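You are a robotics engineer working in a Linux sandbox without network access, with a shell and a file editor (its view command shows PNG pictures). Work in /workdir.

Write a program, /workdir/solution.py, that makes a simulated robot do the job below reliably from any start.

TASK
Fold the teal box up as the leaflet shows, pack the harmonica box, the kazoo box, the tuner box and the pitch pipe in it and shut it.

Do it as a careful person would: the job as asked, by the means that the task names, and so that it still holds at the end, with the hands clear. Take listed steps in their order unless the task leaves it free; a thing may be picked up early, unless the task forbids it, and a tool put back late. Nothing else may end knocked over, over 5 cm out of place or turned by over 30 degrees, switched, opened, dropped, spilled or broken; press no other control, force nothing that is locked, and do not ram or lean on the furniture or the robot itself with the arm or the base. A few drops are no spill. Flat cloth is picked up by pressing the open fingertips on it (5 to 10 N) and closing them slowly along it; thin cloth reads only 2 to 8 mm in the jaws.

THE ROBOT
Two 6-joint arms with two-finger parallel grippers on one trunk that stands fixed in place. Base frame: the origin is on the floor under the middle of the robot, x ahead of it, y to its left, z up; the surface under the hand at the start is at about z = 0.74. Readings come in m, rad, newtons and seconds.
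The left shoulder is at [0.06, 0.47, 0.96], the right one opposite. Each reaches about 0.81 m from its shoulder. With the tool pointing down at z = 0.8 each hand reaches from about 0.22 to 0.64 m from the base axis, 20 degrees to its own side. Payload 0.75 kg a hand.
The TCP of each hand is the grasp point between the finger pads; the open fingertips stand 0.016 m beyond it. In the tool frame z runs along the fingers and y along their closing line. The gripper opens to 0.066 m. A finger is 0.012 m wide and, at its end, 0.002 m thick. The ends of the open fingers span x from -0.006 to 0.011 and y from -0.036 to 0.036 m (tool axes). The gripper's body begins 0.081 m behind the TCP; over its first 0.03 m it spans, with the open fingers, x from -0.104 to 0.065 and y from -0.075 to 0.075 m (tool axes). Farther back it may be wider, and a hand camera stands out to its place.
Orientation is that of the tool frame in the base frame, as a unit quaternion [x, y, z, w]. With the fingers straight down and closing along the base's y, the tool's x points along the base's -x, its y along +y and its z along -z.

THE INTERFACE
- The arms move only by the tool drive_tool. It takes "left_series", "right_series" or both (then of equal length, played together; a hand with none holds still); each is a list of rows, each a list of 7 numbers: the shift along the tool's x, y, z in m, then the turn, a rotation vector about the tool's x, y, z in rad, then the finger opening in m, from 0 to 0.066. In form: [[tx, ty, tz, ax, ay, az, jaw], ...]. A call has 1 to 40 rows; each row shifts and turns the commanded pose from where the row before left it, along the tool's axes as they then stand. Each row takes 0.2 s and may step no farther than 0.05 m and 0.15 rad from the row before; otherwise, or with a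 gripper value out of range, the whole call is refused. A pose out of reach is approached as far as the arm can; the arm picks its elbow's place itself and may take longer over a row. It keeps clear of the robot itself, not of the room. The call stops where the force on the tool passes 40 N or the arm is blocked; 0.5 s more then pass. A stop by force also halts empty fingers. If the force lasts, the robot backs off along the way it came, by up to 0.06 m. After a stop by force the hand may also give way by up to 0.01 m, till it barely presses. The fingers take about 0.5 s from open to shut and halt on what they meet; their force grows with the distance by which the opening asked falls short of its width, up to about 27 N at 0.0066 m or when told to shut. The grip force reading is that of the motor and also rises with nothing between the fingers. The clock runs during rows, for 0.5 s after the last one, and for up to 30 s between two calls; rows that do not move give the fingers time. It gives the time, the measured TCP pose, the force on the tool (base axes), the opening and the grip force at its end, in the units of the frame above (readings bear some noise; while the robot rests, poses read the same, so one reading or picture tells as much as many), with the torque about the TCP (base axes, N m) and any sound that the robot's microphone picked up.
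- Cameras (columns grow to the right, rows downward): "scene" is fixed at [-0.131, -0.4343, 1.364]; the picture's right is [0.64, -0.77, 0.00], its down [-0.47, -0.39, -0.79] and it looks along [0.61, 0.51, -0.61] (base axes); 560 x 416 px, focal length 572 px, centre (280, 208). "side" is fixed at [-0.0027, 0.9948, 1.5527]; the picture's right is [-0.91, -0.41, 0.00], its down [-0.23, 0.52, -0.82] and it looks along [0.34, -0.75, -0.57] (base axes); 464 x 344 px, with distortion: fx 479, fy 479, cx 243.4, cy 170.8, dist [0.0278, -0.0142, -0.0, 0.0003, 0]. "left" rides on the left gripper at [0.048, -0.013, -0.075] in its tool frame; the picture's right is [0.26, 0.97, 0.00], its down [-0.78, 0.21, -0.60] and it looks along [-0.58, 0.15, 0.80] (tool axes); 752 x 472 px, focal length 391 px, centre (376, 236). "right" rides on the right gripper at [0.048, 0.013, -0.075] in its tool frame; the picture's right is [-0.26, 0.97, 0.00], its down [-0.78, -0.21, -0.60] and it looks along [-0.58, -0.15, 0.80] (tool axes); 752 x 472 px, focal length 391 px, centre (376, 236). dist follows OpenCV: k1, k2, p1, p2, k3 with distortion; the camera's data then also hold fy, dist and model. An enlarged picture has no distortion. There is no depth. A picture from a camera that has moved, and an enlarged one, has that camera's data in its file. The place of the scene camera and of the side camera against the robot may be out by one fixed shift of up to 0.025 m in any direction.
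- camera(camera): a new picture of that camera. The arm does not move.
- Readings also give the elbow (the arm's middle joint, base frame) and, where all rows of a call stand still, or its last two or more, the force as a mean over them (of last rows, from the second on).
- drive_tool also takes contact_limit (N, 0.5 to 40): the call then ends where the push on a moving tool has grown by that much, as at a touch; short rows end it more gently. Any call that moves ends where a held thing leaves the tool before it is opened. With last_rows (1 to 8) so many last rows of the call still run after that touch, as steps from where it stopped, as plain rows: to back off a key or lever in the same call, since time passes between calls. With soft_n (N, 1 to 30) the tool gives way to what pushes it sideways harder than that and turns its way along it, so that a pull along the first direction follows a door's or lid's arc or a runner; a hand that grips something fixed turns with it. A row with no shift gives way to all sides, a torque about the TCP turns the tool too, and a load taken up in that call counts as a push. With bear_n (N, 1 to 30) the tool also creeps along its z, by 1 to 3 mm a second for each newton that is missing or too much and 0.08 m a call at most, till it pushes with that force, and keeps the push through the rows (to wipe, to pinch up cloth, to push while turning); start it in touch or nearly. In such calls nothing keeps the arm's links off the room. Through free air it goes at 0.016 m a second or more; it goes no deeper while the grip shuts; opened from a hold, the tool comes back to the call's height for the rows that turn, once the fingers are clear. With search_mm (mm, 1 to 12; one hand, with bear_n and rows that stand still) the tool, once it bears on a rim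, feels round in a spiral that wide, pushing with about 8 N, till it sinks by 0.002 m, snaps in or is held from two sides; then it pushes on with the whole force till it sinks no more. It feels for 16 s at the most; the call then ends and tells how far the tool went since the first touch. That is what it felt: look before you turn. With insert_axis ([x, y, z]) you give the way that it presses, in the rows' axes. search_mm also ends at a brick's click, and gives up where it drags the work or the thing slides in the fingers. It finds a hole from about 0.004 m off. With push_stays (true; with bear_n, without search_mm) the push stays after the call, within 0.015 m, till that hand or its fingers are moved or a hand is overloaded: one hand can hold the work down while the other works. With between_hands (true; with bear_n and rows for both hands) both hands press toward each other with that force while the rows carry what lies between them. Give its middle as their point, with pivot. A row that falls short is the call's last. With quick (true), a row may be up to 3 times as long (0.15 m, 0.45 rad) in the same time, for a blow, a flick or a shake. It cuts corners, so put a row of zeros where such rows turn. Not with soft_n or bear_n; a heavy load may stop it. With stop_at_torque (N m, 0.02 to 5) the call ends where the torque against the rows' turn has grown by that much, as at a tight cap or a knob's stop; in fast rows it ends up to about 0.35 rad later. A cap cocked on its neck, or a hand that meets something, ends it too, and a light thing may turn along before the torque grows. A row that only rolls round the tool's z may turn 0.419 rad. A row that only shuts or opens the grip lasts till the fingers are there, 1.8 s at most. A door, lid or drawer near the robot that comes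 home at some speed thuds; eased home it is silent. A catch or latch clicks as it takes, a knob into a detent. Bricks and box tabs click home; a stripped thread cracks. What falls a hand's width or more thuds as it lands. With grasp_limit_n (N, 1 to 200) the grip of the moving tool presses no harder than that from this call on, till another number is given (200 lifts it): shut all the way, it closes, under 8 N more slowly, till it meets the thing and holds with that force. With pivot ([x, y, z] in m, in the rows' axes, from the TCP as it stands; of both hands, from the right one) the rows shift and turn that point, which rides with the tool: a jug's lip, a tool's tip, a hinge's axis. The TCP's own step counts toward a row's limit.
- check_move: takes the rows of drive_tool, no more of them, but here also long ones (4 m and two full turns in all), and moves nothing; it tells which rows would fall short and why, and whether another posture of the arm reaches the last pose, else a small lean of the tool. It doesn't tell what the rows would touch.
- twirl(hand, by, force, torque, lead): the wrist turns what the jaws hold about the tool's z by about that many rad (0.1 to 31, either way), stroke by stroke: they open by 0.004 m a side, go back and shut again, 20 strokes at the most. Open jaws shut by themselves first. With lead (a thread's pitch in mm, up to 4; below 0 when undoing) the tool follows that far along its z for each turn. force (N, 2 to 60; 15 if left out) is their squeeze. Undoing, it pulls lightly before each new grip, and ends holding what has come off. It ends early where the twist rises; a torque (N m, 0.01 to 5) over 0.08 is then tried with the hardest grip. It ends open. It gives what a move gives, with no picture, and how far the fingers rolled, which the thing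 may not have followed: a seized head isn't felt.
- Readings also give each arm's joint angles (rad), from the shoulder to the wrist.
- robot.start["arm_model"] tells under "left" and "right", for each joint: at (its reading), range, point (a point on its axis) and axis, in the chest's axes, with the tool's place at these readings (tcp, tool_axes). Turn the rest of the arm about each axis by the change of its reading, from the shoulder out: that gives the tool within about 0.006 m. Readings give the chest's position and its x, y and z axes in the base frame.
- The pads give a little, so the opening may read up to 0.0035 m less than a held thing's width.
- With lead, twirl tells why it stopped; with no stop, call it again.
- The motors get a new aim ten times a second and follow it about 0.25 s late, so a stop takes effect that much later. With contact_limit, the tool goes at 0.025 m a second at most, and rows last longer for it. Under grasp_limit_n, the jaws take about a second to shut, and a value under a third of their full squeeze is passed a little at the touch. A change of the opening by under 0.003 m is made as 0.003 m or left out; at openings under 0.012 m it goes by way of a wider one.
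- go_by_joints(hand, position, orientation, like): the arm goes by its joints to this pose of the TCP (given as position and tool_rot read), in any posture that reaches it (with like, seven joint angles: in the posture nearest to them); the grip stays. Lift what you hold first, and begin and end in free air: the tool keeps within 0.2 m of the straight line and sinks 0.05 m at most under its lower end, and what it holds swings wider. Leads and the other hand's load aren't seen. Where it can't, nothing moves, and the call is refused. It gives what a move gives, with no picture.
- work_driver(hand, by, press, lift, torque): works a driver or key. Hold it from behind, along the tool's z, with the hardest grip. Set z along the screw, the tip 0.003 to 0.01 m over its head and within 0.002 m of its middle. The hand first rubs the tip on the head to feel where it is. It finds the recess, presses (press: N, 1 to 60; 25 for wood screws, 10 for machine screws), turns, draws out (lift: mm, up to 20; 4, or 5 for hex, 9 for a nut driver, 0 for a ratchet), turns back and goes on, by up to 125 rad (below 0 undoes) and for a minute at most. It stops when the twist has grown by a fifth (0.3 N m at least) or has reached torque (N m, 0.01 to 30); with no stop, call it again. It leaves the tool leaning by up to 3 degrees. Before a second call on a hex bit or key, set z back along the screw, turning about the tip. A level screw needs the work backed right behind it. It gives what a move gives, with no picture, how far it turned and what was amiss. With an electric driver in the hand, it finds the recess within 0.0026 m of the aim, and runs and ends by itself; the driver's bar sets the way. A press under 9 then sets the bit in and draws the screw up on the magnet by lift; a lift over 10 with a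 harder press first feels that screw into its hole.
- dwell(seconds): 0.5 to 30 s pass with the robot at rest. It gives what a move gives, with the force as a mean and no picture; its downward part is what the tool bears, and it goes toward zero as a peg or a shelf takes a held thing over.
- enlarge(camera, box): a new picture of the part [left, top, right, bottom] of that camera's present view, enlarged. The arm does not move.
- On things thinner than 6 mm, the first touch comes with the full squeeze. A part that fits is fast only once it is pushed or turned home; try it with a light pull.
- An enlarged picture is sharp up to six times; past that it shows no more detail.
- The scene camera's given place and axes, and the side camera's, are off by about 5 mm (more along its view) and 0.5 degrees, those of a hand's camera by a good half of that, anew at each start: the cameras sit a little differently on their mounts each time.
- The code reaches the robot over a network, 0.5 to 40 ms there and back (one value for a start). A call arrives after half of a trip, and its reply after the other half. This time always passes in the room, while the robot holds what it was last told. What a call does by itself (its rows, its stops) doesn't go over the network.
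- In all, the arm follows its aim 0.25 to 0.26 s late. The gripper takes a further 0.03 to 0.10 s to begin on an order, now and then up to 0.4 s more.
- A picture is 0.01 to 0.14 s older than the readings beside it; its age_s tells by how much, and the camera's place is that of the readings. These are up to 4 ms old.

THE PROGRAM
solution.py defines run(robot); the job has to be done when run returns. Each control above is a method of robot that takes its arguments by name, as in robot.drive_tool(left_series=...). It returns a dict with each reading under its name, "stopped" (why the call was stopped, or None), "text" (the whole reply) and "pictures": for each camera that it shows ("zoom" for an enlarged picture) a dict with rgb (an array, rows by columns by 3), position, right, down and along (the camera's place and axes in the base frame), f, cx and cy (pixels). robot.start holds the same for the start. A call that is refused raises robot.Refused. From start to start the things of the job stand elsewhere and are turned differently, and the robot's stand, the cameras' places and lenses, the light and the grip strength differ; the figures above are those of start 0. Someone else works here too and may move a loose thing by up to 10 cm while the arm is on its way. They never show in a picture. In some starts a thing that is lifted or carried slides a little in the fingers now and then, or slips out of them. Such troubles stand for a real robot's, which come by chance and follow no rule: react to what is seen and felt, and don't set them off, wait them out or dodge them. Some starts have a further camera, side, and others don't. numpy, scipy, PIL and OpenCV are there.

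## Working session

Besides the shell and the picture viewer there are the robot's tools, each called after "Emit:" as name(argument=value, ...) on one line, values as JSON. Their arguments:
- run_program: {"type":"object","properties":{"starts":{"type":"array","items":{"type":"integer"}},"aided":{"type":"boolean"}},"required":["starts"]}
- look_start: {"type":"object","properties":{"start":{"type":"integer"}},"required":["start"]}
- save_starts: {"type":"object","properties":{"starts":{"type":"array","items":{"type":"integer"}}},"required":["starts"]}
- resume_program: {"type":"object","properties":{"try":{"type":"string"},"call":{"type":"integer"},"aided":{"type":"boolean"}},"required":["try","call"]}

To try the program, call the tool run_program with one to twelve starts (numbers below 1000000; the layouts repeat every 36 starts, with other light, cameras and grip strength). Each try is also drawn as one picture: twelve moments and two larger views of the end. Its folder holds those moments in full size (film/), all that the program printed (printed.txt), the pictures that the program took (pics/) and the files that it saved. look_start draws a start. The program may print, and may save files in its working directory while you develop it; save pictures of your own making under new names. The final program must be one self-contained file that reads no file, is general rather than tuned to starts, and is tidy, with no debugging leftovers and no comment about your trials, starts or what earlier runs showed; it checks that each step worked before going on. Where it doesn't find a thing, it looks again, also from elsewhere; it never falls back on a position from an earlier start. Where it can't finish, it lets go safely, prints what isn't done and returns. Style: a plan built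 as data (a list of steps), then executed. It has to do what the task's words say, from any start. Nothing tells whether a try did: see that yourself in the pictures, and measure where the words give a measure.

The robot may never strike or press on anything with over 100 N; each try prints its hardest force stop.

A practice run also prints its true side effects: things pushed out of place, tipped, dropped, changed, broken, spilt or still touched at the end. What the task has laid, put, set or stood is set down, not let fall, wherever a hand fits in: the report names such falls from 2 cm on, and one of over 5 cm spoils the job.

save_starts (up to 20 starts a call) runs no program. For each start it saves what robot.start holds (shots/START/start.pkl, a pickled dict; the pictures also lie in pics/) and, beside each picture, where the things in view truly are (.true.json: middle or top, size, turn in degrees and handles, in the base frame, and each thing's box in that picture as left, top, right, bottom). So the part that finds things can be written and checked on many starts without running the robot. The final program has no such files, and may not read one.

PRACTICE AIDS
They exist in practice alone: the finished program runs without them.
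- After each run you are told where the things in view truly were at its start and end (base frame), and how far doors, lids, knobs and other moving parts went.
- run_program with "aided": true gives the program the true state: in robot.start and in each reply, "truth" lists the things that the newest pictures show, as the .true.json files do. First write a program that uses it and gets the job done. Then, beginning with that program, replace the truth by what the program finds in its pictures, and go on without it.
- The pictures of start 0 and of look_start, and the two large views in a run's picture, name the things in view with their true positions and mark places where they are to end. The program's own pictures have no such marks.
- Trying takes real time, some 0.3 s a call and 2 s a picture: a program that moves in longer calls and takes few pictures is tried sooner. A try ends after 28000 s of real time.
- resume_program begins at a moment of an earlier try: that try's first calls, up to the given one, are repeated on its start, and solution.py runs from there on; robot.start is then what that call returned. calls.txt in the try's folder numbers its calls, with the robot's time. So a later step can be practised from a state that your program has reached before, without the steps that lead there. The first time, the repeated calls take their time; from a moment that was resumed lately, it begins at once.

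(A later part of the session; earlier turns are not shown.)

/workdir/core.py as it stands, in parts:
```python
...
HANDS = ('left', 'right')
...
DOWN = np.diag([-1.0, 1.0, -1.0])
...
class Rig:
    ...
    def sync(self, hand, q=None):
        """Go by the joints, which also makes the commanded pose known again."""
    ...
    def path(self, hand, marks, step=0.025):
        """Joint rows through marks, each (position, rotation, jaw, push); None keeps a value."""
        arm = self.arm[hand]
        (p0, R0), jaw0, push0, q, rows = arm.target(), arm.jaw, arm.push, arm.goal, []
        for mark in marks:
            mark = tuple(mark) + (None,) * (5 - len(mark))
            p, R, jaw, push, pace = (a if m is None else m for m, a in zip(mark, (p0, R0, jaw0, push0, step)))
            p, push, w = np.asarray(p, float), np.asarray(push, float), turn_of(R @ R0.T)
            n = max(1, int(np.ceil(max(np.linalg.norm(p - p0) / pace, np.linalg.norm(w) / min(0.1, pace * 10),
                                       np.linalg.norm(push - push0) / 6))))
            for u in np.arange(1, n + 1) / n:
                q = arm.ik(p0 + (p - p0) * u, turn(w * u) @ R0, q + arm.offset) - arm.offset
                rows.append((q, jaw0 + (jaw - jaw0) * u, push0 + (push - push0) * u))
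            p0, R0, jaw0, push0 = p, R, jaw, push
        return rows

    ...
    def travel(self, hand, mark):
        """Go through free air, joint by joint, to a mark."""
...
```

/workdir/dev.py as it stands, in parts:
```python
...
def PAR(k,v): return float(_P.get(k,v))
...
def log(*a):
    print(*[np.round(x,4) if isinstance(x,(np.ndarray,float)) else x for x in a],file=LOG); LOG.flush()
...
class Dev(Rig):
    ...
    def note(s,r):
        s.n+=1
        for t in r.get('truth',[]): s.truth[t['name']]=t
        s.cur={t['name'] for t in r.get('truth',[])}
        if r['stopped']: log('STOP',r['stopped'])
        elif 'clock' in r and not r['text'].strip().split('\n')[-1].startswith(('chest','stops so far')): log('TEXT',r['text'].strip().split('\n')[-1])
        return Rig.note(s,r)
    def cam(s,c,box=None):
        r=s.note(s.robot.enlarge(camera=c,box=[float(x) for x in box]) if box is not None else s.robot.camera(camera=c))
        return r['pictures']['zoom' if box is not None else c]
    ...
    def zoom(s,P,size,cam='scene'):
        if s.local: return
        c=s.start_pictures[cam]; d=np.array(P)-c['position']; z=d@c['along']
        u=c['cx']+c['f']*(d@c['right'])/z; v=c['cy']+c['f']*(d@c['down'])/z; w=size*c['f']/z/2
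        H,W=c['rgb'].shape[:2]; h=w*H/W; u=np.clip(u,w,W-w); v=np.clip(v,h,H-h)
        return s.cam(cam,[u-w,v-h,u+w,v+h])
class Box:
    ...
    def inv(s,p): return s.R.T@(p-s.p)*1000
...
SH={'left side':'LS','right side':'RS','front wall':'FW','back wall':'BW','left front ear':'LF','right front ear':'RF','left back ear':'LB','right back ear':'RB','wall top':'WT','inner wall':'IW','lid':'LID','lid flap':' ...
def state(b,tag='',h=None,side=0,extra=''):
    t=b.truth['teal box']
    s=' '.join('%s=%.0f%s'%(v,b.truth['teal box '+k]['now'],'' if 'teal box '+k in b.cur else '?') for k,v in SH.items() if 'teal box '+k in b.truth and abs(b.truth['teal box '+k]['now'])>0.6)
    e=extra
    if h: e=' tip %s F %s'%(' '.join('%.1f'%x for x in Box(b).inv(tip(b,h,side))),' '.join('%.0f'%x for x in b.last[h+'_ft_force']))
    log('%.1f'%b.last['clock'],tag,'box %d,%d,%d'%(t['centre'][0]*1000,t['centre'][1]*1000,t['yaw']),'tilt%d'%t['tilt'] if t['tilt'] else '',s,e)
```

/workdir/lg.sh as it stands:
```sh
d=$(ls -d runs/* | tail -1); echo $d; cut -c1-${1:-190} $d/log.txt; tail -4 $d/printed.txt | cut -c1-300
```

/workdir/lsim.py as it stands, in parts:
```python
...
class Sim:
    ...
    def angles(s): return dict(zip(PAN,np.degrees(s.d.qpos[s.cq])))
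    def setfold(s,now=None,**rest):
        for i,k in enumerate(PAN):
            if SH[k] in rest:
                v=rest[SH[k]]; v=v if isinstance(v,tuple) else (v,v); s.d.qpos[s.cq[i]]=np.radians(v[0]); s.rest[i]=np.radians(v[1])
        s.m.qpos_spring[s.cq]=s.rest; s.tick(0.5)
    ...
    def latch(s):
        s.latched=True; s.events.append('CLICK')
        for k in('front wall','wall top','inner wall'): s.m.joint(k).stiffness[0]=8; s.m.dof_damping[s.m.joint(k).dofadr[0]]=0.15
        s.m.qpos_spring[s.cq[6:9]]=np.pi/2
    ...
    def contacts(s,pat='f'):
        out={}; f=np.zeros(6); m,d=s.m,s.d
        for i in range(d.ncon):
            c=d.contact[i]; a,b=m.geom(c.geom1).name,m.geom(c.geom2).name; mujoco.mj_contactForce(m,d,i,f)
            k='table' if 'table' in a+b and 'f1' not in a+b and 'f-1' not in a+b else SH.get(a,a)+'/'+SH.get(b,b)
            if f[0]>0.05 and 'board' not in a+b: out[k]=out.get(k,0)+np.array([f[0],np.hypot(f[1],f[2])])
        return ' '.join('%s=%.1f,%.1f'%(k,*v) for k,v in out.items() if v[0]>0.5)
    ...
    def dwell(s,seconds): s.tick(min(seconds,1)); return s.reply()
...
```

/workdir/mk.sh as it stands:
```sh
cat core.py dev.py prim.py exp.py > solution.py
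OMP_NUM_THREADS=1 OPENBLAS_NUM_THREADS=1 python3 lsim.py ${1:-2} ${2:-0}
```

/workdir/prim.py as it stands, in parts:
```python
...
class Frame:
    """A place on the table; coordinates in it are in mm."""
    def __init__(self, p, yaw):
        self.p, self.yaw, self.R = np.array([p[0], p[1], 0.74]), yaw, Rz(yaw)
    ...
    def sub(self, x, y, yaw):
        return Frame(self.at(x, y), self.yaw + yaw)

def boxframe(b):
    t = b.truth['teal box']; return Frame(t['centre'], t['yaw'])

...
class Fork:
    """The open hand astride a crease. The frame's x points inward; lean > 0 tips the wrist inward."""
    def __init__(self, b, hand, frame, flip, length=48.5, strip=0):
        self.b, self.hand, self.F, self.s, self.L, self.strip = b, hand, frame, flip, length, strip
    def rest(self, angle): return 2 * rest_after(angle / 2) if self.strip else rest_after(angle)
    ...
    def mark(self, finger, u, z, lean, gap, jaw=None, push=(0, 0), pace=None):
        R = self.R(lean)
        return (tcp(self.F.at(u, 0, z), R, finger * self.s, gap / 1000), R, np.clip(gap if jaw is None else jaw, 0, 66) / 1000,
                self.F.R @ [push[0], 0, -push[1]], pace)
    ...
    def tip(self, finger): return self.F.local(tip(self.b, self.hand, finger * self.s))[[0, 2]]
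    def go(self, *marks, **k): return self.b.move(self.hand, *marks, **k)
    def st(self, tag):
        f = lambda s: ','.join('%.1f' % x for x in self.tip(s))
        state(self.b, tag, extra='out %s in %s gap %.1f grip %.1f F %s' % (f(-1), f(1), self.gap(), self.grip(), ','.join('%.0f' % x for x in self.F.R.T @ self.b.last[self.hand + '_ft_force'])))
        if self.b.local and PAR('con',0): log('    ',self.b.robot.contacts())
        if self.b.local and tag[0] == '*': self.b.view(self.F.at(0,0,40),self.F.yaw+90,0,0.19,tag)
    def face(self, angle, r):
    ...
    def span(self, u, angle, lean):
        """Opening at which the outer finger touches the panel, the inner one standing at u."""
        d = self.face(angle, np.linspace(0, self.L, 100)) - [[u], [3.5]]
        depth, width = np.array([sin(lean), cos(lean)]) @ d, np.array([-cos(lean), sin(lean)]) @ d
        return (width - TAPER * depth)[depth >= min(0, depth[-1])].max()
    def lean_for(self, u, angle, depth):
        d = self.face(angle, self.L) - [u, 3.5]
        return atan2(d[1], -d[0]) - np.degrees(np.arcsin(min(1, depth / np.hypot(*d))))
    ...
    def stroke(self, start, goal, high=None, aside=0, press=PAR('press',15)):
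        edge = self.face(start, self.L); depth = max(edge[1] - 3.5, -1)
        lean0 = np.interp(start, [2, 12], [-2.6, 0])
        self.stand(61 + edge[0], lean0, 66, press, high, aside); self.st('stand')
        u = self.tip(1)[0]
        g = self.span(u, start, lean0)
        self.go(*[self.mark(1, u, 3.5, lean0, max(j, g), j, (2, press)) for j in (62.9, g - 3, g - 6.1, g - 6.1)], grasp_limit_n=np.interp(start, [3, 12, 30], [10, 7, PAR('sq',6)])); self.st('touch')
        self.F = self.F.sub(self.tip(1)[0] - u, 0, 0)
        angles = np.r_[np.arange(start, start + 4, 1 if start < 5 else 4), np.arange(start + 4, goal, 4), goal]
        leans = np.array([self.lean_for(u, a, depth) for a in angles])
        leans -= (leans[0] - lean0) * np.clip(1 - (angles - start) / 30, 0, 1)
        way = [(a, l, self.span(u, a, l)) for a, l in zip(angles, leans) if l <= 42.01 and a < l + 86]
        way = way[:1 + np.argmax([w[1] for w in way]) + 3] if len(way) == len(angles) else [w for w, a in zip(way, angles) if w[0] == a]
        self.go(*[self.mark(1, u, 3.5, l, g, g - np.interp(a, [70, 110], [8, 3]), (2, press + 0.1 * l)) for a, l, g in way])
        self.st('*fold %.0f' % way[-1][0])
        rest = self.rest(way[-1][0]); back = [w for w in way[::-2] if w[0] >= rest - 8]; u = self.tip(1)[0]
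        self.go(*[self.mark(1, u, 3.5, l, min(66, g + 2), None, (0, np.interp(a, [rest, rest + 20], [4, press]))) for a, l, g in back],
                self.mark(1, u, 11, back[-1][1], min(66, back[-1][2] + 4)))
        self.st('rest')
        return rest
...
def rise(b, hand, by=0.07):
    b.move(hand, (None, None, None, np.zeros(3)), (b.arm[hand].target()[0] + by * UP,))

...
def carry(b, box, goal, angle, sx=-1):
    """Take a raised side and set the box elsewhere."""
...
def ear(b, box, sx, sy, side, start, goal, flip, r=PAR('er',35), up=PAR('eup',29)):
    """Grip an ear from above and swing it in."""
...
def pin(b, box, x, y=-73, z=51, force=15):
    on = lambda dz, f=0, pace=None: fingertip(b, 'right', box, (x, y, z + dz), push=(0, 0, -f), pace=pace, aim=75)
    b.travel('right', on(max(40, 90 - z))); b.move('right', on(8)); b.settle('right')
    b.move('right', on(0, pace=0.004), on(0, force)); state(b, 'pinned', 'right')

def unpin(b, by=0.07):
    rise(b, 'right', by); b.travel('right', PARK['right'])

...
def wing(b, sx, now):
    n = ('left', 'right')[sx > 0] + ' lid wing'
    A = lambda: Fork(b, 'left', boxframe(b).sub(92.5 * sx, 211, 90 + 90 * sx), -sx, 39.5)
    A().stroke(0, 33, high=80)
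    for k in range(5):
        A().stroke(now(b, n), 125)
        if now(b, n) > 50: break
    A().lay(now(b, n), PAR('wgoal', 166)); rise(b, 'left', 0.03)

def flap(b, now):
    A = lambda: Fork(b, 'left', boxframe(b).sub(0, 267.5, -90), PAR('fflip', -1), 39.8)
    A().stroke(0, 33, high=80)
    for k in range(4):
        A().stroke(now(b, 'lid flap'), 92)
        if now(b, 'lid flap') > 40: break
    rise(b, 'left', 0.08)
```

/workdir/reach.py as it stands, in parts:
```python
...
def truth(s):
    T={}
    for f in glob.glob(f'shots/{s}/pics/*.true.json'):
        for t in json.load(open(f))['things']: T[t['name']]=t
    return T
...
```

```bash
cd /workdir && python3 - <<'EOF'
s=open('dev.py').read()
a=s.index("def state(")
s=s[:a]+'''_seen={}
def state(b,tag='',h=None,side=0,extra=''):
    t=b.truth['teal box']
    if tag.isupper(): _seen.clear()
    s=[]
    for k,v in SH.items():
        if 'teal box '+k not in b.truth: continue
        a=b.truth['teal box '+k]['now']
        if abs(a-_seen.get(v,0))>1.5: _seen[v]=a; s.append('%s=%.0f'%(v,a))
    at=np.array([t['centre'][0]*1000,t['centre'][1]*1000,t['yaw']])
    if np.abs(at-_seen.get('at',0)).max()>2: _seen['at']=at; s.insert(0,'box %d,%d,%d'%tuple(at))
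    e=extra
    if h: e=' tip %s F %s'%(' '.join('%.1f'%x for x in Box(b).inv(tip(b,h,side))),' '.join('%.0f'%x for x in b.last[h+'_ft_force']))
    log('%.0f'%b.last['clock'],tag,*(['tilt%d'%t['tilt']] if t['tilt'] else []),*s,e)
    if b.local and PAR('con',0): log('    ',b.robot.contacts())
'''
s=s.replace("""        return Rig.note(s,r)""","""        for l in r['text'].split('\\n'):
            if any(k in l for k in ('sound','heard','click')) and 'stops so far' not in l: log('SOUND',l[:150])
        return Rig.note(s,r)""")
open('dev.py','w').write(s)
s=open('prim.py').read()
s=s.replace("""        if self.b.local and PAR('con',0): log('    ',self.b.robot.contacts())\n""","")
s=s.replace("""        state(self.b, tag, extra='out %s in %s gap %.1f grip %.1f F %s'""","""        if tag[0]=='*' or tag=='rest' or PAR('v',0): state(self.b, tag, extra='' if tag=='rest' else 'out %s in %s gap %.1f grip %.1f F %s'""")
s=s.replace("lean0 = np.interp(start, [2, 12], [-2.6, 0])","lean0 = np.interp(start, [2, 12], [PAR('lean0',-2.6), 0])")
open('prim.py','w').write(s)
EOF
cat > exp.py <<'EOF'
PARK={'right':([0.33,-0.2,0.93],DOWN,0.0),'left':([0.40,0.25,0.93],DOWN,0.066)}
def now(b,n): return b.truth['teal box '+n]['now']
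def run(robot):
    b=Dev(robot)
    for h in HANDS: b.sync(h)
    robot.setfold(LS=(90,82),RS=(90,82),LF=(90,77),RF=(90,77),FW=90,WT=90,IW=90,LB=77,RB=77); robot.latch(); b.note(robot.dwell(seconds=0.5))
    state(b,'FRONT')
    for sx in (-1,1):
        Fork(b, 'left', boxframe(b).sub(92.5 * sx, 211, 90 + 90 * sx), -sx, 39.5).stroke(0,33,high=80); rise(b,'left')
EOF
for l in -2.6 -1.6; do PAR="v=1 con=1 lean0=$l" BOX="(0.43,0.12,0)" sh mk.sh | tail -n +4| sed 's/L[A-Z]\/[A-Z]*=[0-9.,]*//g; s/R[A-Z]\/[A-Z]*=[0-9.,]*//g; s/ [A-Za-z0-9 ]*\/[LR][SF]=[0-9.,]*//g' | cut -c1-170; done
```

```text
9 stand out -44.0,0.5 in 21.8,3.5 gap 65.9 grip 0.0 F 1,0,25
     table=1.5,0.1 table/leftf-1=19.2,0.2   LID/leftf1=1.0,0.1
10 touch out -41.4,0.7 in 15.3,2.8 gap 56.7 grip 5.7 F -6,1,27
     table=28.8,6.0 LID/leftf1=28.1,2.2 LW/leftf-1=8.0,0.0
14 *fold 33 out -30.9,20.1 in 18.1,3.5 gap 51.8 grip 0.0 F -8,3,25
     table=17.5,0.8 LID/leftf1=17.0,0.8
15 rest 
     
24 stand out -44.5,0.5 in 21.0,3.5 gap 65.6 grip 0.0 F 3,-1,26
     table=0.9,0.1 table/leftf1=21.9,2.6   LID/leftf-1=0.6,0.2
26 touch out -41.5,0.7 in 14.4,2.8 gap 56.0 grip 5.7 F -10,2,23
     table=28.3,5.8   LID/leftf-1=27.7,2.3 RW/leftf1=8.1,0.1
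29 *fold 33 out -30.0,19.5 in 17.5,3.2 gap 50.2 grip 0.0 F -9,3,25
     table=31.4,2.7 LID/leftf-1=30.8,2.6
30 rest 
      
sim 32s real 5s
9 stand out -43.6,1.1 in 22.3,3.1 gap 66.0 grip 0.0 F 1,0,24
     table=13.7,0.8 LID/leftf1=13.2,0.8
10 touch out -39.5,1.3 in 17.6,2.8 gap 57.1 grip 4.8 F -6,2,26
     table=27.7,4.6 LID/leftf1=27.1,2.1 LW/leftf-1=6.7,0.1
14 *fold 33 out -30.9,20.1 in 18.7,3.5 gap 52.3 grip 0.0 F -8,3,25
     table=17.5,0.8 LID/leftf1=17.0,0.8
15 rest 
     
23 stand out -44.2,0.9 in 21.8,2.9 gap 66.0 grip 0.0 F 2,-0,25
     table=19.3,0.2   LID/leftf-1=18.8,0.2
25 touch out -39.0,1.1 in 17.8,2.9 gap 56.8 grip 5.9 F -10,2,23
     table=33.6,4.5 LID/leftf-1=33.3,3.1 RW/leftf1=7.5,0.4
28 *fold 33 out -30.3,19.7 in 18.4,3.2 gap 51.4 grip 0.0 F -9,3,25
     table=31.6,2.6 LID/leftf-1=31.0,2.5
30 rest 
      
sim 32s real 4s
```

```bash
cd /workdir && grep -h -A3 "stand" runs/026_start2/log.txt | head -22 | cut -c1-150; grep -h -A3 "stand" runs/029_start2/log.txt | head -8 | sed 's/LS=.*RB=-1//' | cut -c1-150
```

```text
20.4 stand box 416,145,21   out -53.4,0.5 in 12.1,3.5 gap 65.5 grip 0.0 F 1,-2,22
26.5 touch box 411,143,21   out -53.4,-0.3 in 6.2,2.5 gap 59.7 grip 8.4 F -4,1,22
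29.7 *fold 33 box 411,143,21  LS=33 out -40.1,25.3 in 10.7,3.0 gap 55.5 grip 6.4 F -6,6,22
32.1 rest box 411,143,21  LS=10 out -54.4,11.9 in 10.1,11.5 gap 64.5 grip 0.0 F 3,-13,-7
36.1 stand box 411,143,21  LS=10 out -51.8,2.6 in 12.2,3.6 gap 64.0 grip 0.0 F -0,-1,23
42.3 touch box 411,143,21  LS=10 out -46.9,2.1 in 12.3,2.8 gap 59.2 grip 6.5 F -2,6,22
45.5 *fold 58 box 411,143,21  LS=60 out -28.7,35.8 in 12.5,3.0 gap 52.7 grip 5.9 F -7,13,30
48.5 rest box 412,143,21  LS=20 out -48.2,17.7 in 15.3,11.1 gap 63.8 grip 0.0 F 4,-12,-7
51.0 stand box 412,143,21  LS=20 out -48.8,2.7 in 15.0,3.0 gap 63.8 grip 0.1 F -2,7,22
57.2 touch box 412,143,21  LS=20 out -44.2,2.5 in 14.8,2.7 gap 59.0 grip 6.5 F -4,5,22
60.7 *fold 72 box 412,143,21  LS=74 out -21.7,34.4 in 16.0,3.4 gap 48.8 grip 6.4 F -7,11,29
63.7 rest box 412,143,21  LS=36 out -44.9,18.8 in 14.4,9.4 gap 60.0 grip 0.0 F 4,-12,-8
66.2 stand box 412,143,21  LS=36 out -45.2,2.5 in 20.3,2.7 gap 65.5 grip 0.1 F -1,5,23
68.0 touch box 412,143,21  LS=41 out -33.9,2.4 in 20.6,2.8 gap 54.5 grip 3.1 F -1,0,19
71.8 *fold 96 box 412,143,21  LS=102 out -6.4,25.1 in 21.0,3.1 gap 35.2 grip 0.1 F -6,10,28
73.9 rest box 412,143,21  LS=49 out -37.8,19.0 in 21.8,10.7 gap 60.2 grip 0.1 F 4,-12,-8
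77.0 stand box 412,143,21  LS=49 out -36.1,2.3 in 29.9,2.7 gap 66.0 grip 0.1 F 1,-7,21
78.5 touch box 412,143,21  LS=54 out -25.4,2.5 in 29.6,2.9 gap 55.0 grip 1.0 F -3,3,20
82.5 *fold 109 box 412,143,21  LS=113 out 4.8,14.2 in 30.2,2.8 gap 27.8 grip 1.9 F -4,6,25
84.9 rest box 412,143,21  LS=56 out -31.2,12.5 in 31.0,10.2 gap 62.2 grip 0.0 F 3,-12,-8
--
121.5 stand box 389,179,0  LS=82 LF=-8? LB=-8? out -54.8,-1.2 in 10.9,1.5 gap 65.8 grip 0.1 F -10,7,22
307.2 stand box 379,181,-2   out -59.0,0.2 in 6.9,3.0 gap 66.0 grip 0.1 F 2,2,21
313.4 touch box 379,179,-2   out -55.6,0.9 in 4.4,3.5 gap 60.0 grip 8.7 F -10,-6,20
316.9 *fold 40 box 379,179,-2   WT=28 IW=14 out -40.9,33.3 in 4.5,3.2 gap 54.5 grip 6.6 F -7,-7,22
320.0 rest box 378,181,-2   WT=7 IW=-1 out -60.4,20.4 in 3.4,15.2 gap 64.0 grip 0.1 F 0,-1,-8
322.5 stand box 378,181,-2   WT=7 IW=-1 out -57.9,1.0 in 5.5,2.8 gap 63.5 grip 0.1 F 4,4,21
328.7 touch box 378,181,-2   WT=8 IW=-1 out -53.6,1.3 in 4.9,3.1 gap 58.5 grip 8.4 F -8,-5,22
331.9 *fold 50 box 378,181,-2   WT=39 IW=14 out -38.7,37.9 in 0.3,4.7 gap 51.2 grip 6.7 F -10,-5,19
335.0 rest box 378,182,-2   WT=14 IW=-1 out -61.7,22.9 in -0.1,11.8 gap 62.5 grip 0.1 F -3,-3,-8
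```

```bash
cd /workdir && python3 - <<'EOF'
s=open('prim.py').read()
s=s.replace("""    def __init__(self, b, hand, frame, flip, length=48.5, strip=0):
        self.b, self.hand, self.F, self.s, self.L, self.strip = b, hand, frame, flip, length, strip""","""    def __init__(self, b, hand, frame, flip, length=48.5, strip=0, need=1):
        self.b, self.hand, self.F, self.s, self.L, self.strip, self.need = b, hand, frame, flip, length, strip, need""")
s=s.replace("for j in (62.9, g - 3, g - 6.1, g - 6.1)], grasp_limit_n=np.interp(start, [3, 12, 30], [10, 7, PAR('sq',6)]))","for j in (62.9, g - 3, g - 6.1, g - np.interp(start, [12, 30], [9.2, 6.1]))], grasp_limit_n=self.need * np.interp(start, [3, 12, 30], [10, 7, PAR('sq',6)]))")
s=s.replace("g - np.interp(a, [70, 110], [8, 3])","g - np.interp(a, [30, 70, 110], [11, 8, 3])")
s=s.replace("PAR('lean0',-2.6)","PAR('lean0',-2.0)")
s=s.replace("-sx, 39.5)","-sx, 39.5, need=1.1)").replace("-1), 39.8)","-1), 39.8, need=1.4)")
s=s.replace("        if now(b, n) > 50: break\n    A().lay","        if now(b, n) > 50: break\n    else: raise RuntimeError('wing')\n    A().lay")
open('prim.py','w').write(s)
EOF
cat > exp.py <<'EOF'
PARK={'right':([0.33,-0.2,0.93],DOWN,0.0),'left':([0.40,0.25,0.93],DOWN,0.066)}
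def now(b,n): return b.truth['teal box '+n]['now']
def run(robot):
    b=Dev(robot)
    for h in HANDS: b.sync(h)
    robot.setfold(LS=(90,82),RS=(90,82),LF=(90,77),RF=(90,77),FW=90,WT=90,IW=90,LB=77,RB=77); robot.latch(); b.note(robot.dwell(seconds=0.5))
    state(b,'FRONT'); robot.hide=('wall','side','ear')
    wing(b,-1,now); wing(b,1,now); flap(b,now)
EOF
BOX="(0.43,0.12,0)" sh mk.sh | cut -c1-150
```

```text
<module>:205 | run:589 | wing:572 RuntimeError('wing')
TEXT CLICK
2 FRONT box 430,119,0 LS=90 RS=90 FW=90 LF=90 RF=90 LB=77 RB=77 WT=90 IW=90 
14 *fold 33 out -29.5,19.1 in 16.9,3.5 gap 48.9 grip 0.0 F -8,3,24
15 rest 
25 *fold 64 out -17.1,31.9 in 15.1,3.8 gap 42.7 grip 0.0 F -12,4,25
27 rest 
36 *fold 64 box 427,121,0 out -17.0,32.4 in 16.7,3.8 gap 44.3 grip 0.0 F -13,4,24
38 rest 
47 *fold 64 out -17.7,32.5 in 16.1,3.8 gap 44.4 grip 0.0 F -13,4,25
49 rest 
59 *fold 64 box 425,121,1 out -16.6,31.8 in 15.1,3.9 gap 42.3 grip 0.0 F -12,4,24
61 rest 
70 *fold 64 out -18.4,32.4 in 14.6,3.8 gap 43.7 grip 0.0 F -13,4,24
72 rest 
sim 72s real 11s
```

```bash
cd /workdir && cat > exp.py <<'EOF'
PARK={'right':([0.33,-0.2,0.93],DOWN,0.0),'left':([0.40,0.25,0.93],DOWN,0.066)}
def now(b,n): return b.truth['teal box '+n]['now']
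def run(robot):
    b=Dev(robot)
    for h in HANDS: b.sync(h)
    robot.setfold(LS=(90,82),RS=(90,82),LF=(90,77),RF=(90,77),FW=90,WT=90,IW=90,LB=77,RB=77); robot.latch(); b.note(robot.dwell(seconds=0.5))
    state(b,'FRONT'); robot.hide=('wall','side','ear')
    sx=-1; f=Fork(b, 'left', boxframe(b).sub(92.5 * sx, 211, 90 + 90 * sx), -sx, 39.5,need=1.1)
    def hook(i):
        if 10.5<robot.d.time<12.6: print('%.1f'%robot.d.time,'%.1f'%robot.angles()['left lid wing'],[x for x in robot.contacts().split() if 'leftf' in x or 'table=' in x])
    robot.hook=hook
    f.stroke(0,33,high=80)
EOF
BOX="(0.43,0.12,0)" sh mk.sh | cut -c1-150
```

```text
10.7 0.2 ['table=29.8,5.2', 'LID/leftf1=28.3,8.1', 'LW/leftf-1=11.0,2.6']
10.9 0.5 ['table=30.2,2.8', 'LID/leftf1=30.0,7.4', 'LW/leftf-1=8.2,0.8']
11.1 0.8 ['table=18.7,2.5', 'LID/leftf1=18.9,6.9', 'LW/leftf-1=4.6,0.8']
11.3 1.4 ['table=12.3,3.3', 'LID/leftf1=12.6,5.0', 'LW/leftf-1=1.8,0.9']
11.5 1.7 ['table=12.9,2.9', 'LID/leftf1=12.7,3.3']
11.7 0.6 ['table=13.7,2.2', 'LID/leftf1=13.1,2.2']
11.9 0.4 ['table=14.5,1.8', 'LID/leftf1=13.9,1.8']
12.1 0.3 ['table=15.0,1.2', 'LID/leftf1=14.5,1.3']
12.3 0.3 ['table=16.1,1.1', 'LID/leftf1=15.5,1.1']
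12.5 0.2 ['table=15.3,1.6', 'LID/leftf1=14.7,1.6']
TEXT CLICK
2 FRONT box 430,119,0 LS=90 RS=90 FW=90 LF=90 RF=90 LB=77 RB=77 WT=90 IW=90 
14 *fold 33 out -29.5,19.1 in 16.9,3.5 gap 48.9 grip 0.0 F -8,3,24
15 rest 
sim 15s real 2s
```

```bash
cd /workdir && python3 - <<'EOF'
s=open('prim.py').read()
s=s.replace("g - np.interp(a, [30, 70, 110], [11, 8, 3])","g - np.interp(a, [30, 70, 110], [16, 8, 3])")
s=s.replace("push=(0, 0, -f), pace=pace, aim=75)","40, (0, 0, -f), pace, 75)")
open('prim.py','w').write(s)
EOF
cat > exp.py <<'EOF'
PARK={'right':([0.33,-0.2,0.93],DOWN,0.0),'left':([0.38,0.33,0.93],DOWN,0.066)}
def now(b,n): return b.truth['teal box '+n]['now']
def run(robot):
    b=Dev(robot)
    for h in HANDS: b.sync(h)
    if b.local:
        robot.setfold(LS=(90,82),RS=(90,82),LF=(90,77),RF=(90,77),FW=90,WT=90,IW=90); robot.latch(); b.note(robot.dwell(seconds=0.5))
    else:
        b.cam('side'); b.cam('scene')
    state(b,'FRONT')
    carry(b,boxframe(b),Frame((0.43,0.12),0),89); b.travel('left',PARK['left'])
    pin(b,boxframe(b),20)
    if not b.local: b.zoom(boxframe(b).at(0,0,20),0.4,'scene')
    for sx in (-1,1):
        ear(b,boxframe(b),sx,1,90,now(b,('left','right')[sx>0]+' back ear'),155,sx)
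    b.travel('left',PARK['left']); unpin(b)
    if not b.local: b.cam('scene')
    state(b,'EARS')
    wing(b,-1,now); wing(b,1,now); flap(b,now)
    b.travel('left',PARK['left'])
    state(b,'END'); b.zoom(boxframe(b).at(0,100,20),0.5,'scene')
EOF
BOX="(0.379,0.182,-2)" sh mk.sh | cut -c1-130
```

```text
<module>:205 | run:600 | wing:572 RuntimeError('wing')
TEXT CLICK
2 FRONT box 378,181,-1 LS=90 RS=90 FW=90 LF=90 RF=90 WT=90 IW=90 
9 held 
13 carried box 429,121,0 
26 pinned  tip 21.1 -70.7 54.6 F -3 -3 31
32 ear held tilt1 
36 swing 47 tilt1 LB=46 
40 swing 101 tilt2 LB=100 
43 swing 155 tilt1 box 427,122,1 LB=146 
48 back tilt1 LB=84 
50 ear rest LB=82 
58 ear held tilt1 LB=79 
62 swing 47 tilt1 RB=46 
65 swing 101 tilt1 RB=100 
69 swing 155 tilt1 box 431,124,0 RB=146 
73 back tilt2 RB=84 
75 ear rest tilt1 RB=82 
83 EARS box 430,124,0 LS=90 RS=90 FW=90 LF=90 RF=90 LB=79 RB=79 WT=90 IW=90 
94 *fold 33 out -28.5,17.9 in 12.7,3.6 gap 43.7 grip 0.0 F -9,3,22
96 rest 
106 *fold 64 out -17.6,32.3 in 15.4,4.0 gap 43.5 grip 0.0 F -14,4,22
108 rest 
117 *fold 64 out -19.9,32.2 in 12.2,3.8 gap 42.8 grip 0.0 F -14,4,22
119 rest 
128 *fold 64 box 427,125,0 out -19.3,31.9 in 11.8,3.8 gap 41.9 grip 0.0 F -14,4,23
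130 rest 
141 *fold 64 out -19.7,32.5 in 13.6,3.8 gap 44.0 grip 0.0 F -14,4,23
143 rest 
152 *fold 64 out -20.6,32.5 in 11.7,3.8 gap 43.2 grip 0.0 F -13,4,24
154 rest 
sim 154s real 23s
```

```bash
cd /workdir && sed -i "s/for k in range(5):\n        A().stroke(now(b, n), 125)/X/" prim.py && python3 - <<'EOF'
s=open('prim.py').read()
s=s.replace("""    A().stroke(0, 33, high=80)
    for k in range(5):
        A().stroke(now(b, n), 125)""","""    A().stroke(0, 33, high=80)
    for k in range(5):
        if k == 1 and now(b, n) < 4: raise RuntimeError('no lift')
        A().stroke(now(b, n), 125)""")
s=s.replace("if tag[0]=='*' or tag=='rest' or","if tag[0]=='*' or tag in('rest','touch') or")
open('prim.py','w').write(s)
EOF
cat core.py dev.py prim.py exp.py > solution.py
```

```text
(no output)
```

Emit:
resume_program(try="033_start2", call=422, aided=true)

```text
start 2: the program crashed; ended at 525 s after 102 calls; force stops 0; side effects: none; picture: runs/034_start2/film.png
truly, at the start (base frame, m): teal box middle [0.399, 0.106, 0.741], turned 19.0 degrees; harmonica box middle [0.383, -0.19, 0.759], turned -88.0 degrees; teal box inside top [0.398, 0.107, 0.743], turned 19.0 degrees; kazoo box middle [0.456, -0.186, 0.759], turned -85.0 degrees; tuner box middle [0.309, -0.195, 0.759], turned -91.0 degrees; pitch pipe middle [0.533, -0.181, 0.757], turned -86.0 degrees; goods board middle [0.423, -0.188, 0.744], turned -86.0 degrees; teal box left side middle [0.285, 0.066, 0.741], turned to 0.0 degrees (shut 90.0, open 0.0); teal box left front ear middle [0.318, -0.031, 0.741], turned to -0.0 degrees (shut 90.0, open 0.0); teal box left back ear middle [0.252, 0.161, 0.741], turned to 0.0 degrees (shut 90.0, open 0.0); teal box inner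 wall middle [0.449, -0.041, 0.741], turned to -0.0 degrees (shut 90.0, open 0.0); teal box front wall middle [0.432, 0.01, 0.741], turned to -0.0 degrees (shut 90.0, open 0.0); teal box wall top middle [0.441, -0.016, 0.741], turned to -0.0 degrees (shut 90.0, open 0.0); teal box back wall middle [0.366, 0.201, 0.741], turned to -0.0 degrees (shut 90.0, open 0.0); teal box left lid wing middle [0.229, 0.258, 0.741], turned to 0.0 degrees (shut 90.0, open 0.0); teal box lid middle [0.334, 0.291, 0.741], turned to 0.0 degrees (shut 90.0, open 0.0)
truly, at the end (base frame, m): teal box middle [0.423, 0.122, 0.742], turned 0.0 degrees; harmonica box middle [0.383, -0.19, 0.759], turned -88.0 degrees; teal box inside top [0.423, 0.124, 0.743], turned 0.0 degrees; kazoo box middle [0.456, -0.186, 0.759], turned -85.0 degrees; tuner box middle [0.309, -0.195, 0.759], turned -91.0 degrees; pitch pipe middle [0.533, -0.181, 0.757], turned -86.0 degrees; teal box left lid wing middle [0.312, 0.321, 0.742], turned to 1.0 degrees (shut 90.0, open 0.0); teal box lid middle [0.422, 0.318, 0.741], turned to 0.1 degrees (shut 90.0, open 0.0); teal box left back ear middle [0.352, 0.201, 0.766], turned to 76.8 degrees (shut 90.0, open 0.0); teal box lid flap middle [0.421, 0.409, 0.742], turned to 0.3 degrees (shut 90.0, open 0.0); teal box back wall middle [0.423, 0.223, 0.742], turned to -0.1 degrees (shut 90.0, open 0.0); recorder foot joint middle [0.325, 0.539, 0.763], turned -91.0 degrees; teal box left side middle [0.326, 0.121, 0.766], turned to 88.7 degrees (shut 90.0, open 0.0); goods board middle [0.423, -0.188, 0.744], turned -86.0 degrees; teal box right back ear middle [0.493, 0.202, 0.766], turned to 76.0 degrees (shut 90.0, open 0.0); teal box right lid wing middle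 [0.532, 0.322, 0.742], turned to 0.5 degrees (shut 90.0, open 0.0)
truly, parts that move: teal box left side turns from 90 (shut) to 0 (open) degrees: 0 at the start, 0 to 91.7 on the way, 88.7 at the end; teal box left front ear turns from 90 (shut) to 0 (open) degrees: -0 at the start, -0 to 115.2 on the way, 89.6 at the end; teal box left back ear turns from 90 (shut) to 0 (open) degrees: 0 at the start, -9 to 146.1 on the way, 76.8 at the end; teal box inner wall turns from 90 (shut) to 0 (open) degrees: -0 at the start, -1.2 to 108.4 on the way, 98.8 at the end; teal box front wall turns from 90 (shut) to 0 (open) degrees: -0 at the start, -0.1 to 93.5 on the way, 89.5 at the end; teal box wall top turns from 90 (shut) to 0 (open) degrees: -0 at the start, -0 to 97.6 on the way, 80.3 at the end; teal box back wall turns from 90 (shut) to 0 (open) degrees: -0 at the start, -1.1 to 0.1 on the way, -0.1 at the end; teal box left lid wing turns from 90 (shut) to 0 (open) degrees: 0 at the start, 0 to 1 on the way, 1 at the end
Traceback (most recent call last):
  File "solution.py", line 601, in run
    wing(b,-1,now); wing(b,1,now); flap(b,now)
    ~~~~^^^^^^^^^^
  File "solution.py", line 570, in wing
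    if k == 1 and now(b, n) < 4: raise RuntimeError('no lift')
                                 ^^^^^^^^^^^^^^^^^^^^^^^^^^^^^
RuntimeError: no lift
```

```bash
cd /workdir; sh lg.sh 130
```

```text
runs/034_start2
402 FRONT box 379,182,-2 LS=89 RS=89 FW=90 RF=90 LB=-8 WT=78 IW=101 
408 held LF=90 
412 carried box 430,118,0 
425 pinned  tip 20.9 -72.0 52.3 F 4 3 21
432 ear held WT=80 IW=99 
436 swing 42 tilt1 LB=41 
440 swing 98 tilt1 LB=97 
443 swing 155 tilt1 LB=146 
447 back tilt1 box 430,121,0 LB=83 
449 ear rest tilt1 LB=77 
459 ear held tilt1 
463 swing 47 tilt2 RB=45 
TEXT heard: click, click
SOUND heard: click, click
467 swing 101 tilt2 RB=99 
470 swing 155 tilt2 RB=146 
474 back tilt2 RB=82 
476 ear rest tilt2 RB=76 
484 EARS box 430,120,0 LS=89 RS=90 FW=90 LF=90 RF=90 LB=77 RB=76 WT=80 IW=99 
497 touch out -40.2,-0.4 in 14.8,1.7 gap 55.0 grip 11.3 F -2,-0,14
500 *fold 33 box 427,121,0 out -28.9,16.8 in 11.0,2.7 gap 42.3 grip 0.0 F -6,3,14
502 rest 
518 touch out -41.6,-0.4 in 15.4,1.5 gap 57.0 grip 11.1 F -1,-1,13
523 *fold 60 box 423,122,0 out -21.1,27.1 in 8.2,2.2 gap 38.5 grip 0.0 F -10,4,23
525 rest 
  File "solution.py", line 570, in wing
    if k == 1 and now(b, n) < 4: raise RuntimeError('no lift')
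                                 ^^^^^^^^^^^^^^^^^^^^^^^^^^^^^
RuntimeError: no lift
```

```bash
cd /workdir
python3 - <<'EOF'
s=open('prim.py').read()
s=s.replace("angles = np.r_[np.arange(start, start + 4, 1 if start < 5 else 4), np.arange(start + 4, goal, 4), goal]","angles = np.r_[np.arange(start, goal, PAR('da',4)), goal]")
s=s.replace("self.go(*[self.mark(1, u, 3.5, l, g, g - np.interp(a, [30, 70, 110], [16, 8, 3]), (2, press + 0.1 * l)) for a, l, g in way])","self.go(*[self.mark(1, u, 3.5, l, g, g - np.interp(a, [30, 70, 110], [16, 8, 3]), (2, press + 0.1 * l), 0.04) for a, l, g in way[1:]])")
open('prim.py','w').write(s)
s=open('core.py').read()
s=s.replace("np.linalg.norm(w) / min(0.1, pace * 10)","np.linalg.norm(w) / min(0.1 if pace < 0.03 else 0.14, pace * 10)")
open('core.py','w').write(s)
EOF
cat > exp.py <<'EOF'
PARK={'right':([0.33,-0.2,0.93],DOWN,0.0),'left':([0.40,0.25,0.93],DOWN,0.066)}
def now(b,n): return b.truth['teal box '+n]['now']
def run(robot):
    b=Dev(robot)
    for h in HANDS: b.sync(h)
    robot.setfold(LS=(90,82),RS=(90,82),LF=(90,77),RF=(90,77),FW=90,WT=90,IW=90,LB=77,RB=77); robot.latch(); b.note(robot.dwell(seconds=0.5))
    state(b,'FRONT'); robot.hide=('wall','side','ear')
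    sx=-1; f=Fork(b, 'left', boxframe(b).sub(92.5 * sx, 211, 90 + 90 * sx), -sx, 39.5,need=PAR('need',1.1))
    def hook(i):
        if 9.5<robot.d.time<11.9 and PAR('h',0): print('%.1f'%robot.d.time,'%.1f'%robot.angles()['left lid wing'],[x for x in robot.contacts().split() if 'leftf' in x or 'table=' in x], (robot.d.qpos[robot.jq['left']+6:][:2].sum()*1000).round(1))
    robot.hook=hook
    f.stroke(0,33,high=80)
EOF
for p in "da=4 h=1" "da=8" "da=11 h=1" "da=11 need=0.8" "da=11 lean0=-2.6"; do echo $p; PAR="$p" BOX="(0.43,0.12,0)" sh mk.sh | grep -v "FRONT\|CLICK\|sim"| cut -c1-150; done
```

```text
da=4 h=1
9.6 0.3 ['table=21.5,4.7', 'LID/leftf1=21.1,8.4', 'LW/leftf-1=12.4,0.6'] 58.4
10.7 2.0 ['table=10.1,1.3', 'LID/leftf1=9.8,9.8', 'LW/leftf-1=9.0,0.8'] 55.0
10.9 4.5 ['table=13.3,1.4', 'LID/leftf1=14.3,11.4', 'LW/leftf-1=10.1,2.4'] 53.1
11.1 7.4 ['table=14.5,1.6', 'LID/leftf1=15.9,11.1', 'LW/leftf-1=11.4,3.4'] 51.6
11.3 10.1 ['table=15.3,0.9', 'LID/leftf1=17.0,12.1', 'LW/leftf-1=11.0,4.2'] 50.4
11.5 12.3 ['table=15.7,0.8', 'LID/leftf1=17.4,12.5', 'LW/leftf-1=11.6,4.9'] 49.3
11.7 0.2 ['table=14.5,1.6', 'LID/leftf1=13.9,1.6'] 45.8
11.9 0.2 ['table=14.9,1.4', 'LID/leftf1=14.3,1.4'] 45.6
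10 touch out -39.3,1.0 in 16.6,2.7 gap 55.9 grip 11.0 F -6,1,26
13 *fold 33 out -28.3,18.0 in 14.8,3.5 gap 45.5 grip 0.0 F -8,3,23
14 rest 
da=8
10 touch out -39.3,1.0 in 16.6,2.7 gap 55.9 grip 11.0 F -6,1,26
12 *fold 33 LW=2 out -26.7,17.8 in 16.4,3.6 gap 45.5 grip 0.0 F -7,3,23
14 rest 
da=11 h=1
9.6 0.3 ['table=21.5,4.7', 'LID/leftf1=21.1,8.4', 'LW/leftf-1=12.4,0.6'] 58.4
10.7 5.6 ['table=16.6,2.3', 'LID/leftf1=18.0,11.5', 'LW/leftf-1=10.2,2.9'] 54.6
10.9 13.7 ['table=15.9,1.3', 'LID/leftf1=18.5,12.6', 'LW/leftf-1=10.8,5.9'] 53.3
11.1 21.9 ['table=17.5,0.7', 'LID/leftf1=17.8,13.5', 'LW/leftf-1=12.1,5.8'] 51.6
11.8 4.8 ['table=31.9,3.5', 'LID/leftf1=31.3,3.4'] 60.0
10 touch out -39.3,1.0 in 16.6,2.7 gap 55.9 grip 11.0 F -6,1,26
12 *fold 33 LW=5 out -26.3,17.7 in 16.7,3.6 gap 45.3 grip 0.0 F -7,3,23
13 rest 
da=11 need=0.8
10 touch out -39.4,0.8 in 17.8,2.8 gap 57.2 grip 8.0 F -6,2,26
12 *fold 33 LW=4 out -25.6,17.6 in 17.6,3.6 gap 45.4 grip 0.0 F -6,3,23
13 rest 
da=11 lean0=-2.6
10 touch out -41.2,0.7 in 14.5,2.7 gap 55.7 grip 11.0 F -6,1,27
12 *fold 33 LW=5 out -27.2,17.8 in 15.2,3.6 gap 44.7 grip 0.0 F -7,3,23
13 rest 
```

```bash
cd /workdir && python3 - <<'EOF'
s=open('prim.py').read()
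a=s.index("        self.F = self.F.sub(self.tip(1)[0] - u, 0, 0)"); e=s.index("        self.st('*fold %.0f'")
s=s[:a]+'''        self.F = self.F.sub(self.tip(-1)[0] - (u - g + 0.7) if start < 25 else self.tip(1)[0] - u, 0, 0)
        u = self.tip(1)[0]
        angles = np.r_[np.arange(start, goal, 2), goal]
        leans = np.array([self.lean_for(u, a, depth) for a in angles])
        leans -= (leans[0] - lean0) * np.clip(1 - (angles - start) / 30, 0, 1)
        way = [(a, l, self.span(u, a, l)) for a, l in zip(angles, leans)]
        way = way[:next((i for i, (a, l, g) in enumerate(way) if l > 42 or a > l + 86), len(way))]
        cost = np.cumsum([0] + [max(abs(w1[1] - w0[1]) / PAR('dl', 7.5), (w1[0] - w0[0]) / PAR('da', 14)) for w0, w1 in zip(way, way[1:])])
        rows = np.array([np.interp(np.linspace(0, cost[-1], int(np.ceil(cost[-1])) + 1)[1:], cost, c) for c in np.array(way).T]).T
        self.go(*[self.mark(1, u, 3.5, l, g, g - np.interp(a, [30, 70, 110], [16, 8, 3]), (2, press + 0.1 * l), 0.04) for a, l, g in rows])
'''+s[e:]
s=s.replace("for w in way[::-2] if w[0] >= rest - 8]","for w in way[::-5] if w[0] >= rest - 10]")
s=s.replace("self.st('*fold %.0f' % way[-1][0])","self.st('*fold %.0f' % way[-1][0])")
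s=s.replace("A().stroke(0, 33, high=80)","A().stroke(0, PAR('g0',45), high=80)").replace("PAR('lean0',-2.0)","PAR('lean0',-2.3)").replace("< 4: raise","< 3: raise")
s=s.replace("if tag[0]=='*' or tag in('rest','touch') or","if tag[0]=='*' or tag in('rest',) or")
open('prim.py','w').write(s)
EOF
cat > exp.py <<'EOF'
PARK={'right':([0.33,-0.2,0.93],DOWN,0.0),'left':([0.40,0.25,0.93],DOWN,0.066)}
def now(b,n): return b.truth['teal box '+n]['now']
def run(robot):
    b=Dev(robot)
    for h in HANDS: b.sync(h)
    robot.setfold(LS=(90,82),RS=(90,82),LF=(90,77),RF=(90,77),FW=90,WT=90,IW=90,LB=77,RB=77); robot.latch(); b.note(robot.dwell(seconds=0.5))
    state(b,'FRONT'); robot.hide=('wall','side','ear')
    wing(b,-1,now); flap(b,now)
EOF
BOX="(0.43,0.12,0)" sh mk.sh | cut -c1-150
```

```text
TEXT CLICK
2 FRONT box 430,119,0 LS=90 RS=90 FW=90 LF=90 RF=90 LB=77 RB=77 WT=90 IW=90 
12 *fold 45 LW=5 out -24.2,22.9 in 10.4,3.6 gap 39.6 grip 0.0 F -10,3,23
14 rest 
21 *fold 60 box 427,120,0 LW=52 out -26.1,29.4 in 2.7,3.9 gap 38.5 grip 3.1 F -16,4,22
23 rest LW=23 
29 *fold 85 LW=89 out -12.7,27.0 in 14.1,3.8 gap 35.5 grip 0.0 F -14,4,24
32 rest LW=46 
38 *fold 106 LW=104 out 1.9,14.0 in 28.9,3.4 gap 29.0 grip 0.1 F -10,3,26
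40 rest LW=56 
43 *grip LW=59 out -18.1,26.0 in -13.1,27.0 gap 5.1 grip 22.0 F 4,-2,3
48 *swung LW=137 out 16.7,19.1 in 18.3,17.6 gap 2.2 grip 22.0 F -16,4,16
50 *laid LW=161 out 20.2,9.7 in 32.6,3.4 gap 14.0 grip 0.0 F 2,-0,19
57 *rest box 422,123,0 LW=91 out -19.5,51.8 in 16.5,51.7 gap 36.0 grip 0.0 F 8,-3,-7
70 *fold 45 box 422,126,0 FL=3 LW=87 out -22.7,22.5 in 8.4,3.6 gap 36.4 grip 0.0 F -4,-7,25
72 rest 
78 *fold 57 box 423,123,1 FL=47 out -25.1,29.1 in 2.3,3.8 gap 37.3 grip 3.4 F -9,-8,26
81 rest FL=20 
88 *fold 80 FL=85 out -15.5,28.8 in 12.7,3.7 gap 37.8 grip 0.0 F -7,-8,28
91 rest box 426,122,1 FL=41 
sim 92s real 11s
```

```bash
cd /workdir && awk '$2>478 && $2<490' runs/034_start2/calls.txt; cat > exp.py <<'EOF'
PARK={'right':([0.33,-0.2,0.93],DOWN,0.0),'left':([0.38,0.33,0.93],DOWN,0.066)}
def now(b,n): return b.truth['teal box '+n]['now']
def run(robot):
    b=Dev(robot)
    for h in HANDS: b.sync(h)
    b.cam('side'); b.cam('scene')
    state(b,'EARS')
    wing(b,-1,now); wing(b,1,now); flap(b,now)
    b.travel('left',PARK['left'])
    state(b,'END'); b.zoom(boxframe(b).at(0,100,20),0.5,'scene')
EOF
cat core.py dev.py prim.py exp.py > solution.py
```

```text
495 479.7 s drive_tool
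496 479.8 s check_move
497 484.1 s drive_tool
498 484.1 s camera
499 484.2 s check_move
500 487.7 s drive_tool
501 487.7 s check_move
502 488.9 s drive_tool
503 488.9 s check_move
```

Emit:
resume_program(try="034_start2", call=497, aided=true)

```text
start 2: the program crashed; ended at 522 s after 30 calls; force stops 0; side effects: none; picture: runs/035_start2/film.png
truly, at the start (base frame, m): teal box middle [0.399, 0.106, 0.741], turned 19.0 degrees; harmonica box middle [0.383, -0.19, 0.759], turned -88.0 degrees; teal box inside top [0.398, 0.107, 0.743], turned 19.0 degrees; kazoo box middle [0.456, -0.186, 0.759], turned -85.0 degrees; tuner box middle [0.309, -0.195, 0.759], turned -91.0 degrees; pitch pipe middle [0.533, -0.181, 0.757], turned -86.0 degrees; goods board middle [0.423, -0.188, 0.744], turned -86.0 degrees; teal box left side middle [0.285, 0.066, 0.741], turned to 0.0 degrees (shut 90.0, open 0.0); teal box left front ear middle [0.318, -0.031, 0.741], turned to -0.0 degrees (shut 90.0, open 0.0); teal box left back ear middle [0.252, 0.161, 0.741], turned to 0.0 degrees (shut 90.0, open 0.0); teal box inner wall middle [0.449, -0.041, 0.741], turned to -0.0 degrees (shut 90.0, open 0.0); teal box front wall middle [0.432, 0.01, 0.741], turned to -0.0 degrees (shut 90.0, open 0.0); teal box wall top middle [0.441, -0.016, 0.741], turned to -0.0 degrees (shut 90.0, open 0.0); teal box back wall middle [0.366, 0.201, 0.741], turned to -0.0 degrees (shut 90.0, open 0.0); teal box left lid wing middle [0.229, 0.258, 0.741], turned to 0.0 degrees (shut 90.0, open 0.0); teal box lid middle [0.334, 0.291, 0.741], turned to 0.0 degrees (shut 90.0, open 0.0)
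truly, at the end (base frame, m): teal box middle [0.424, 0.123, 0.742], turned 1.0 degrees; harmonica box middle [0.383, -0.19, 0.759], turned -88.0 degrees; teal box inside top [0.424, 0.124, 0.743], turned 1.0 degrees; kazoo box middle [0.456, -0.186, 0.759], turned -85.0 degrees; tuner box middle [0.309, -0.195, 0.759], turned -91.0 degrees; pitch pipe middle [0.533, -0.181, 0.757], turned -86.0 degrees; teal box left lid wing middle [0.311, 0.32, 0.742], turned to 0.8 degrees (shut 90.0, open 0.0); teal box lid middle [0.421, 0.319, 0.741], turned to 0.0 degrees (shut 90.0, open 0.0); teal box left back ear middle [0.352, 0.201, 0.766], turned to 76.8 degrees (shut 90.0, open 0.0); teal box lid flap middle [0.419, 0.41, 0.742], turned to 0.2 degrees (shut 90.0, open 0.0); teal box back wall middle [0.422, 0.223, 0.742], turned to -0.1 degrees (shut 90.0, open 0.0); goods board middle [0.423, -0.188, 0.744], turned -86.0 degrees; recorder foot joint middle [0.325, 0.539, 0.763], turned -91.0 degrees; teal box right lid wing middle [0.531, 0.324, 0.742], turned to 0.3 degrees (shut 90.0, open 0.0); teal box right back ear middle [0.493, 0.203, 0.766], turned to 76.0 degrees (shut 90.0, open 0.0); recorder rest middle [0.298, 0.615, 0.746], turned -91.0 degrees
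truly, parts that move: teal box left side turns from 90 (shut) to 0 (open) degrees: 0 at the start, 0 to 88.8 on the way, 88.7 at the end; teal box left front ear turns from 90 (shut) to 0 (open) degrees: -0 at the start, -0 to -0 on the way, -0 at the end; teal box left back ear turns from 90 (shut) to 0 (open) degrees: 0 at the start, -9 to 146.1 on the way, 76.8 at the end; teal box inner wall turns from 90 (shut) to 0 (open) degrees: -0 at the start, -0 to 101.3 on the way, 98.8 at the end; teal box front wall turns from 90 (shut) to 0 (open) degrees: -0 at the start, -0 to 90 on the way, 89.5 at the end; teal box wall top turns from 90 (shut) to 0 (open) degrees: -0 at the start, -0 to 80.3 on the way, 80.3 at the end; teal box back wall turns from 90 (shut) to 0 (open) degrees: -0 at the start, -1.1 to 0.1 on the way, -0.1 at the end; teal box left lid wing turns from 90 (shut) to 0 (open) degrees: 0 at the start, 0 to 0.8 on the way, 0.8 at the end
Traceback (most recent call last):
  File "solution.py", line 593, in run
    wing(b,-1,now); wing(b,1,now); flap(b,now)
    ~~~~^^^^^^^^^^
  File "solution.py", line 573, in wing
    if k == 1 and now(b, n) < 3: raise RuntimeError('no lift')
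                                 ^^^^^^^^^^^^^^^^^^^^^^^^^^^^^
RuntimeError: no lift
```

```bash
cd /workdir; sh lg.sh 130
```

```text
runs/035_start2
486 EARS box 430,120,0 LS=89 LB=77 RB=76 
501 *fold 45 out -20.0,21.5 in 16.4,2.7 gap 41.0 grip 0.1 F -2,2,16
503 rest 
519 *fold 61 box 424,123,1 out -17.0,26.6 in 11.6,2.2 gap 37.5 grip 0.0 F -5,3,19
522 rest 
  File "solution.py", line 573, in wing
    if k == 1 and now(b, n) < 3: raise RuntimeError('no lift')
                                 ^^^^^^^^^^^^^^^^^^^^^^^^^^^^^
RuntimeError: no lift
```

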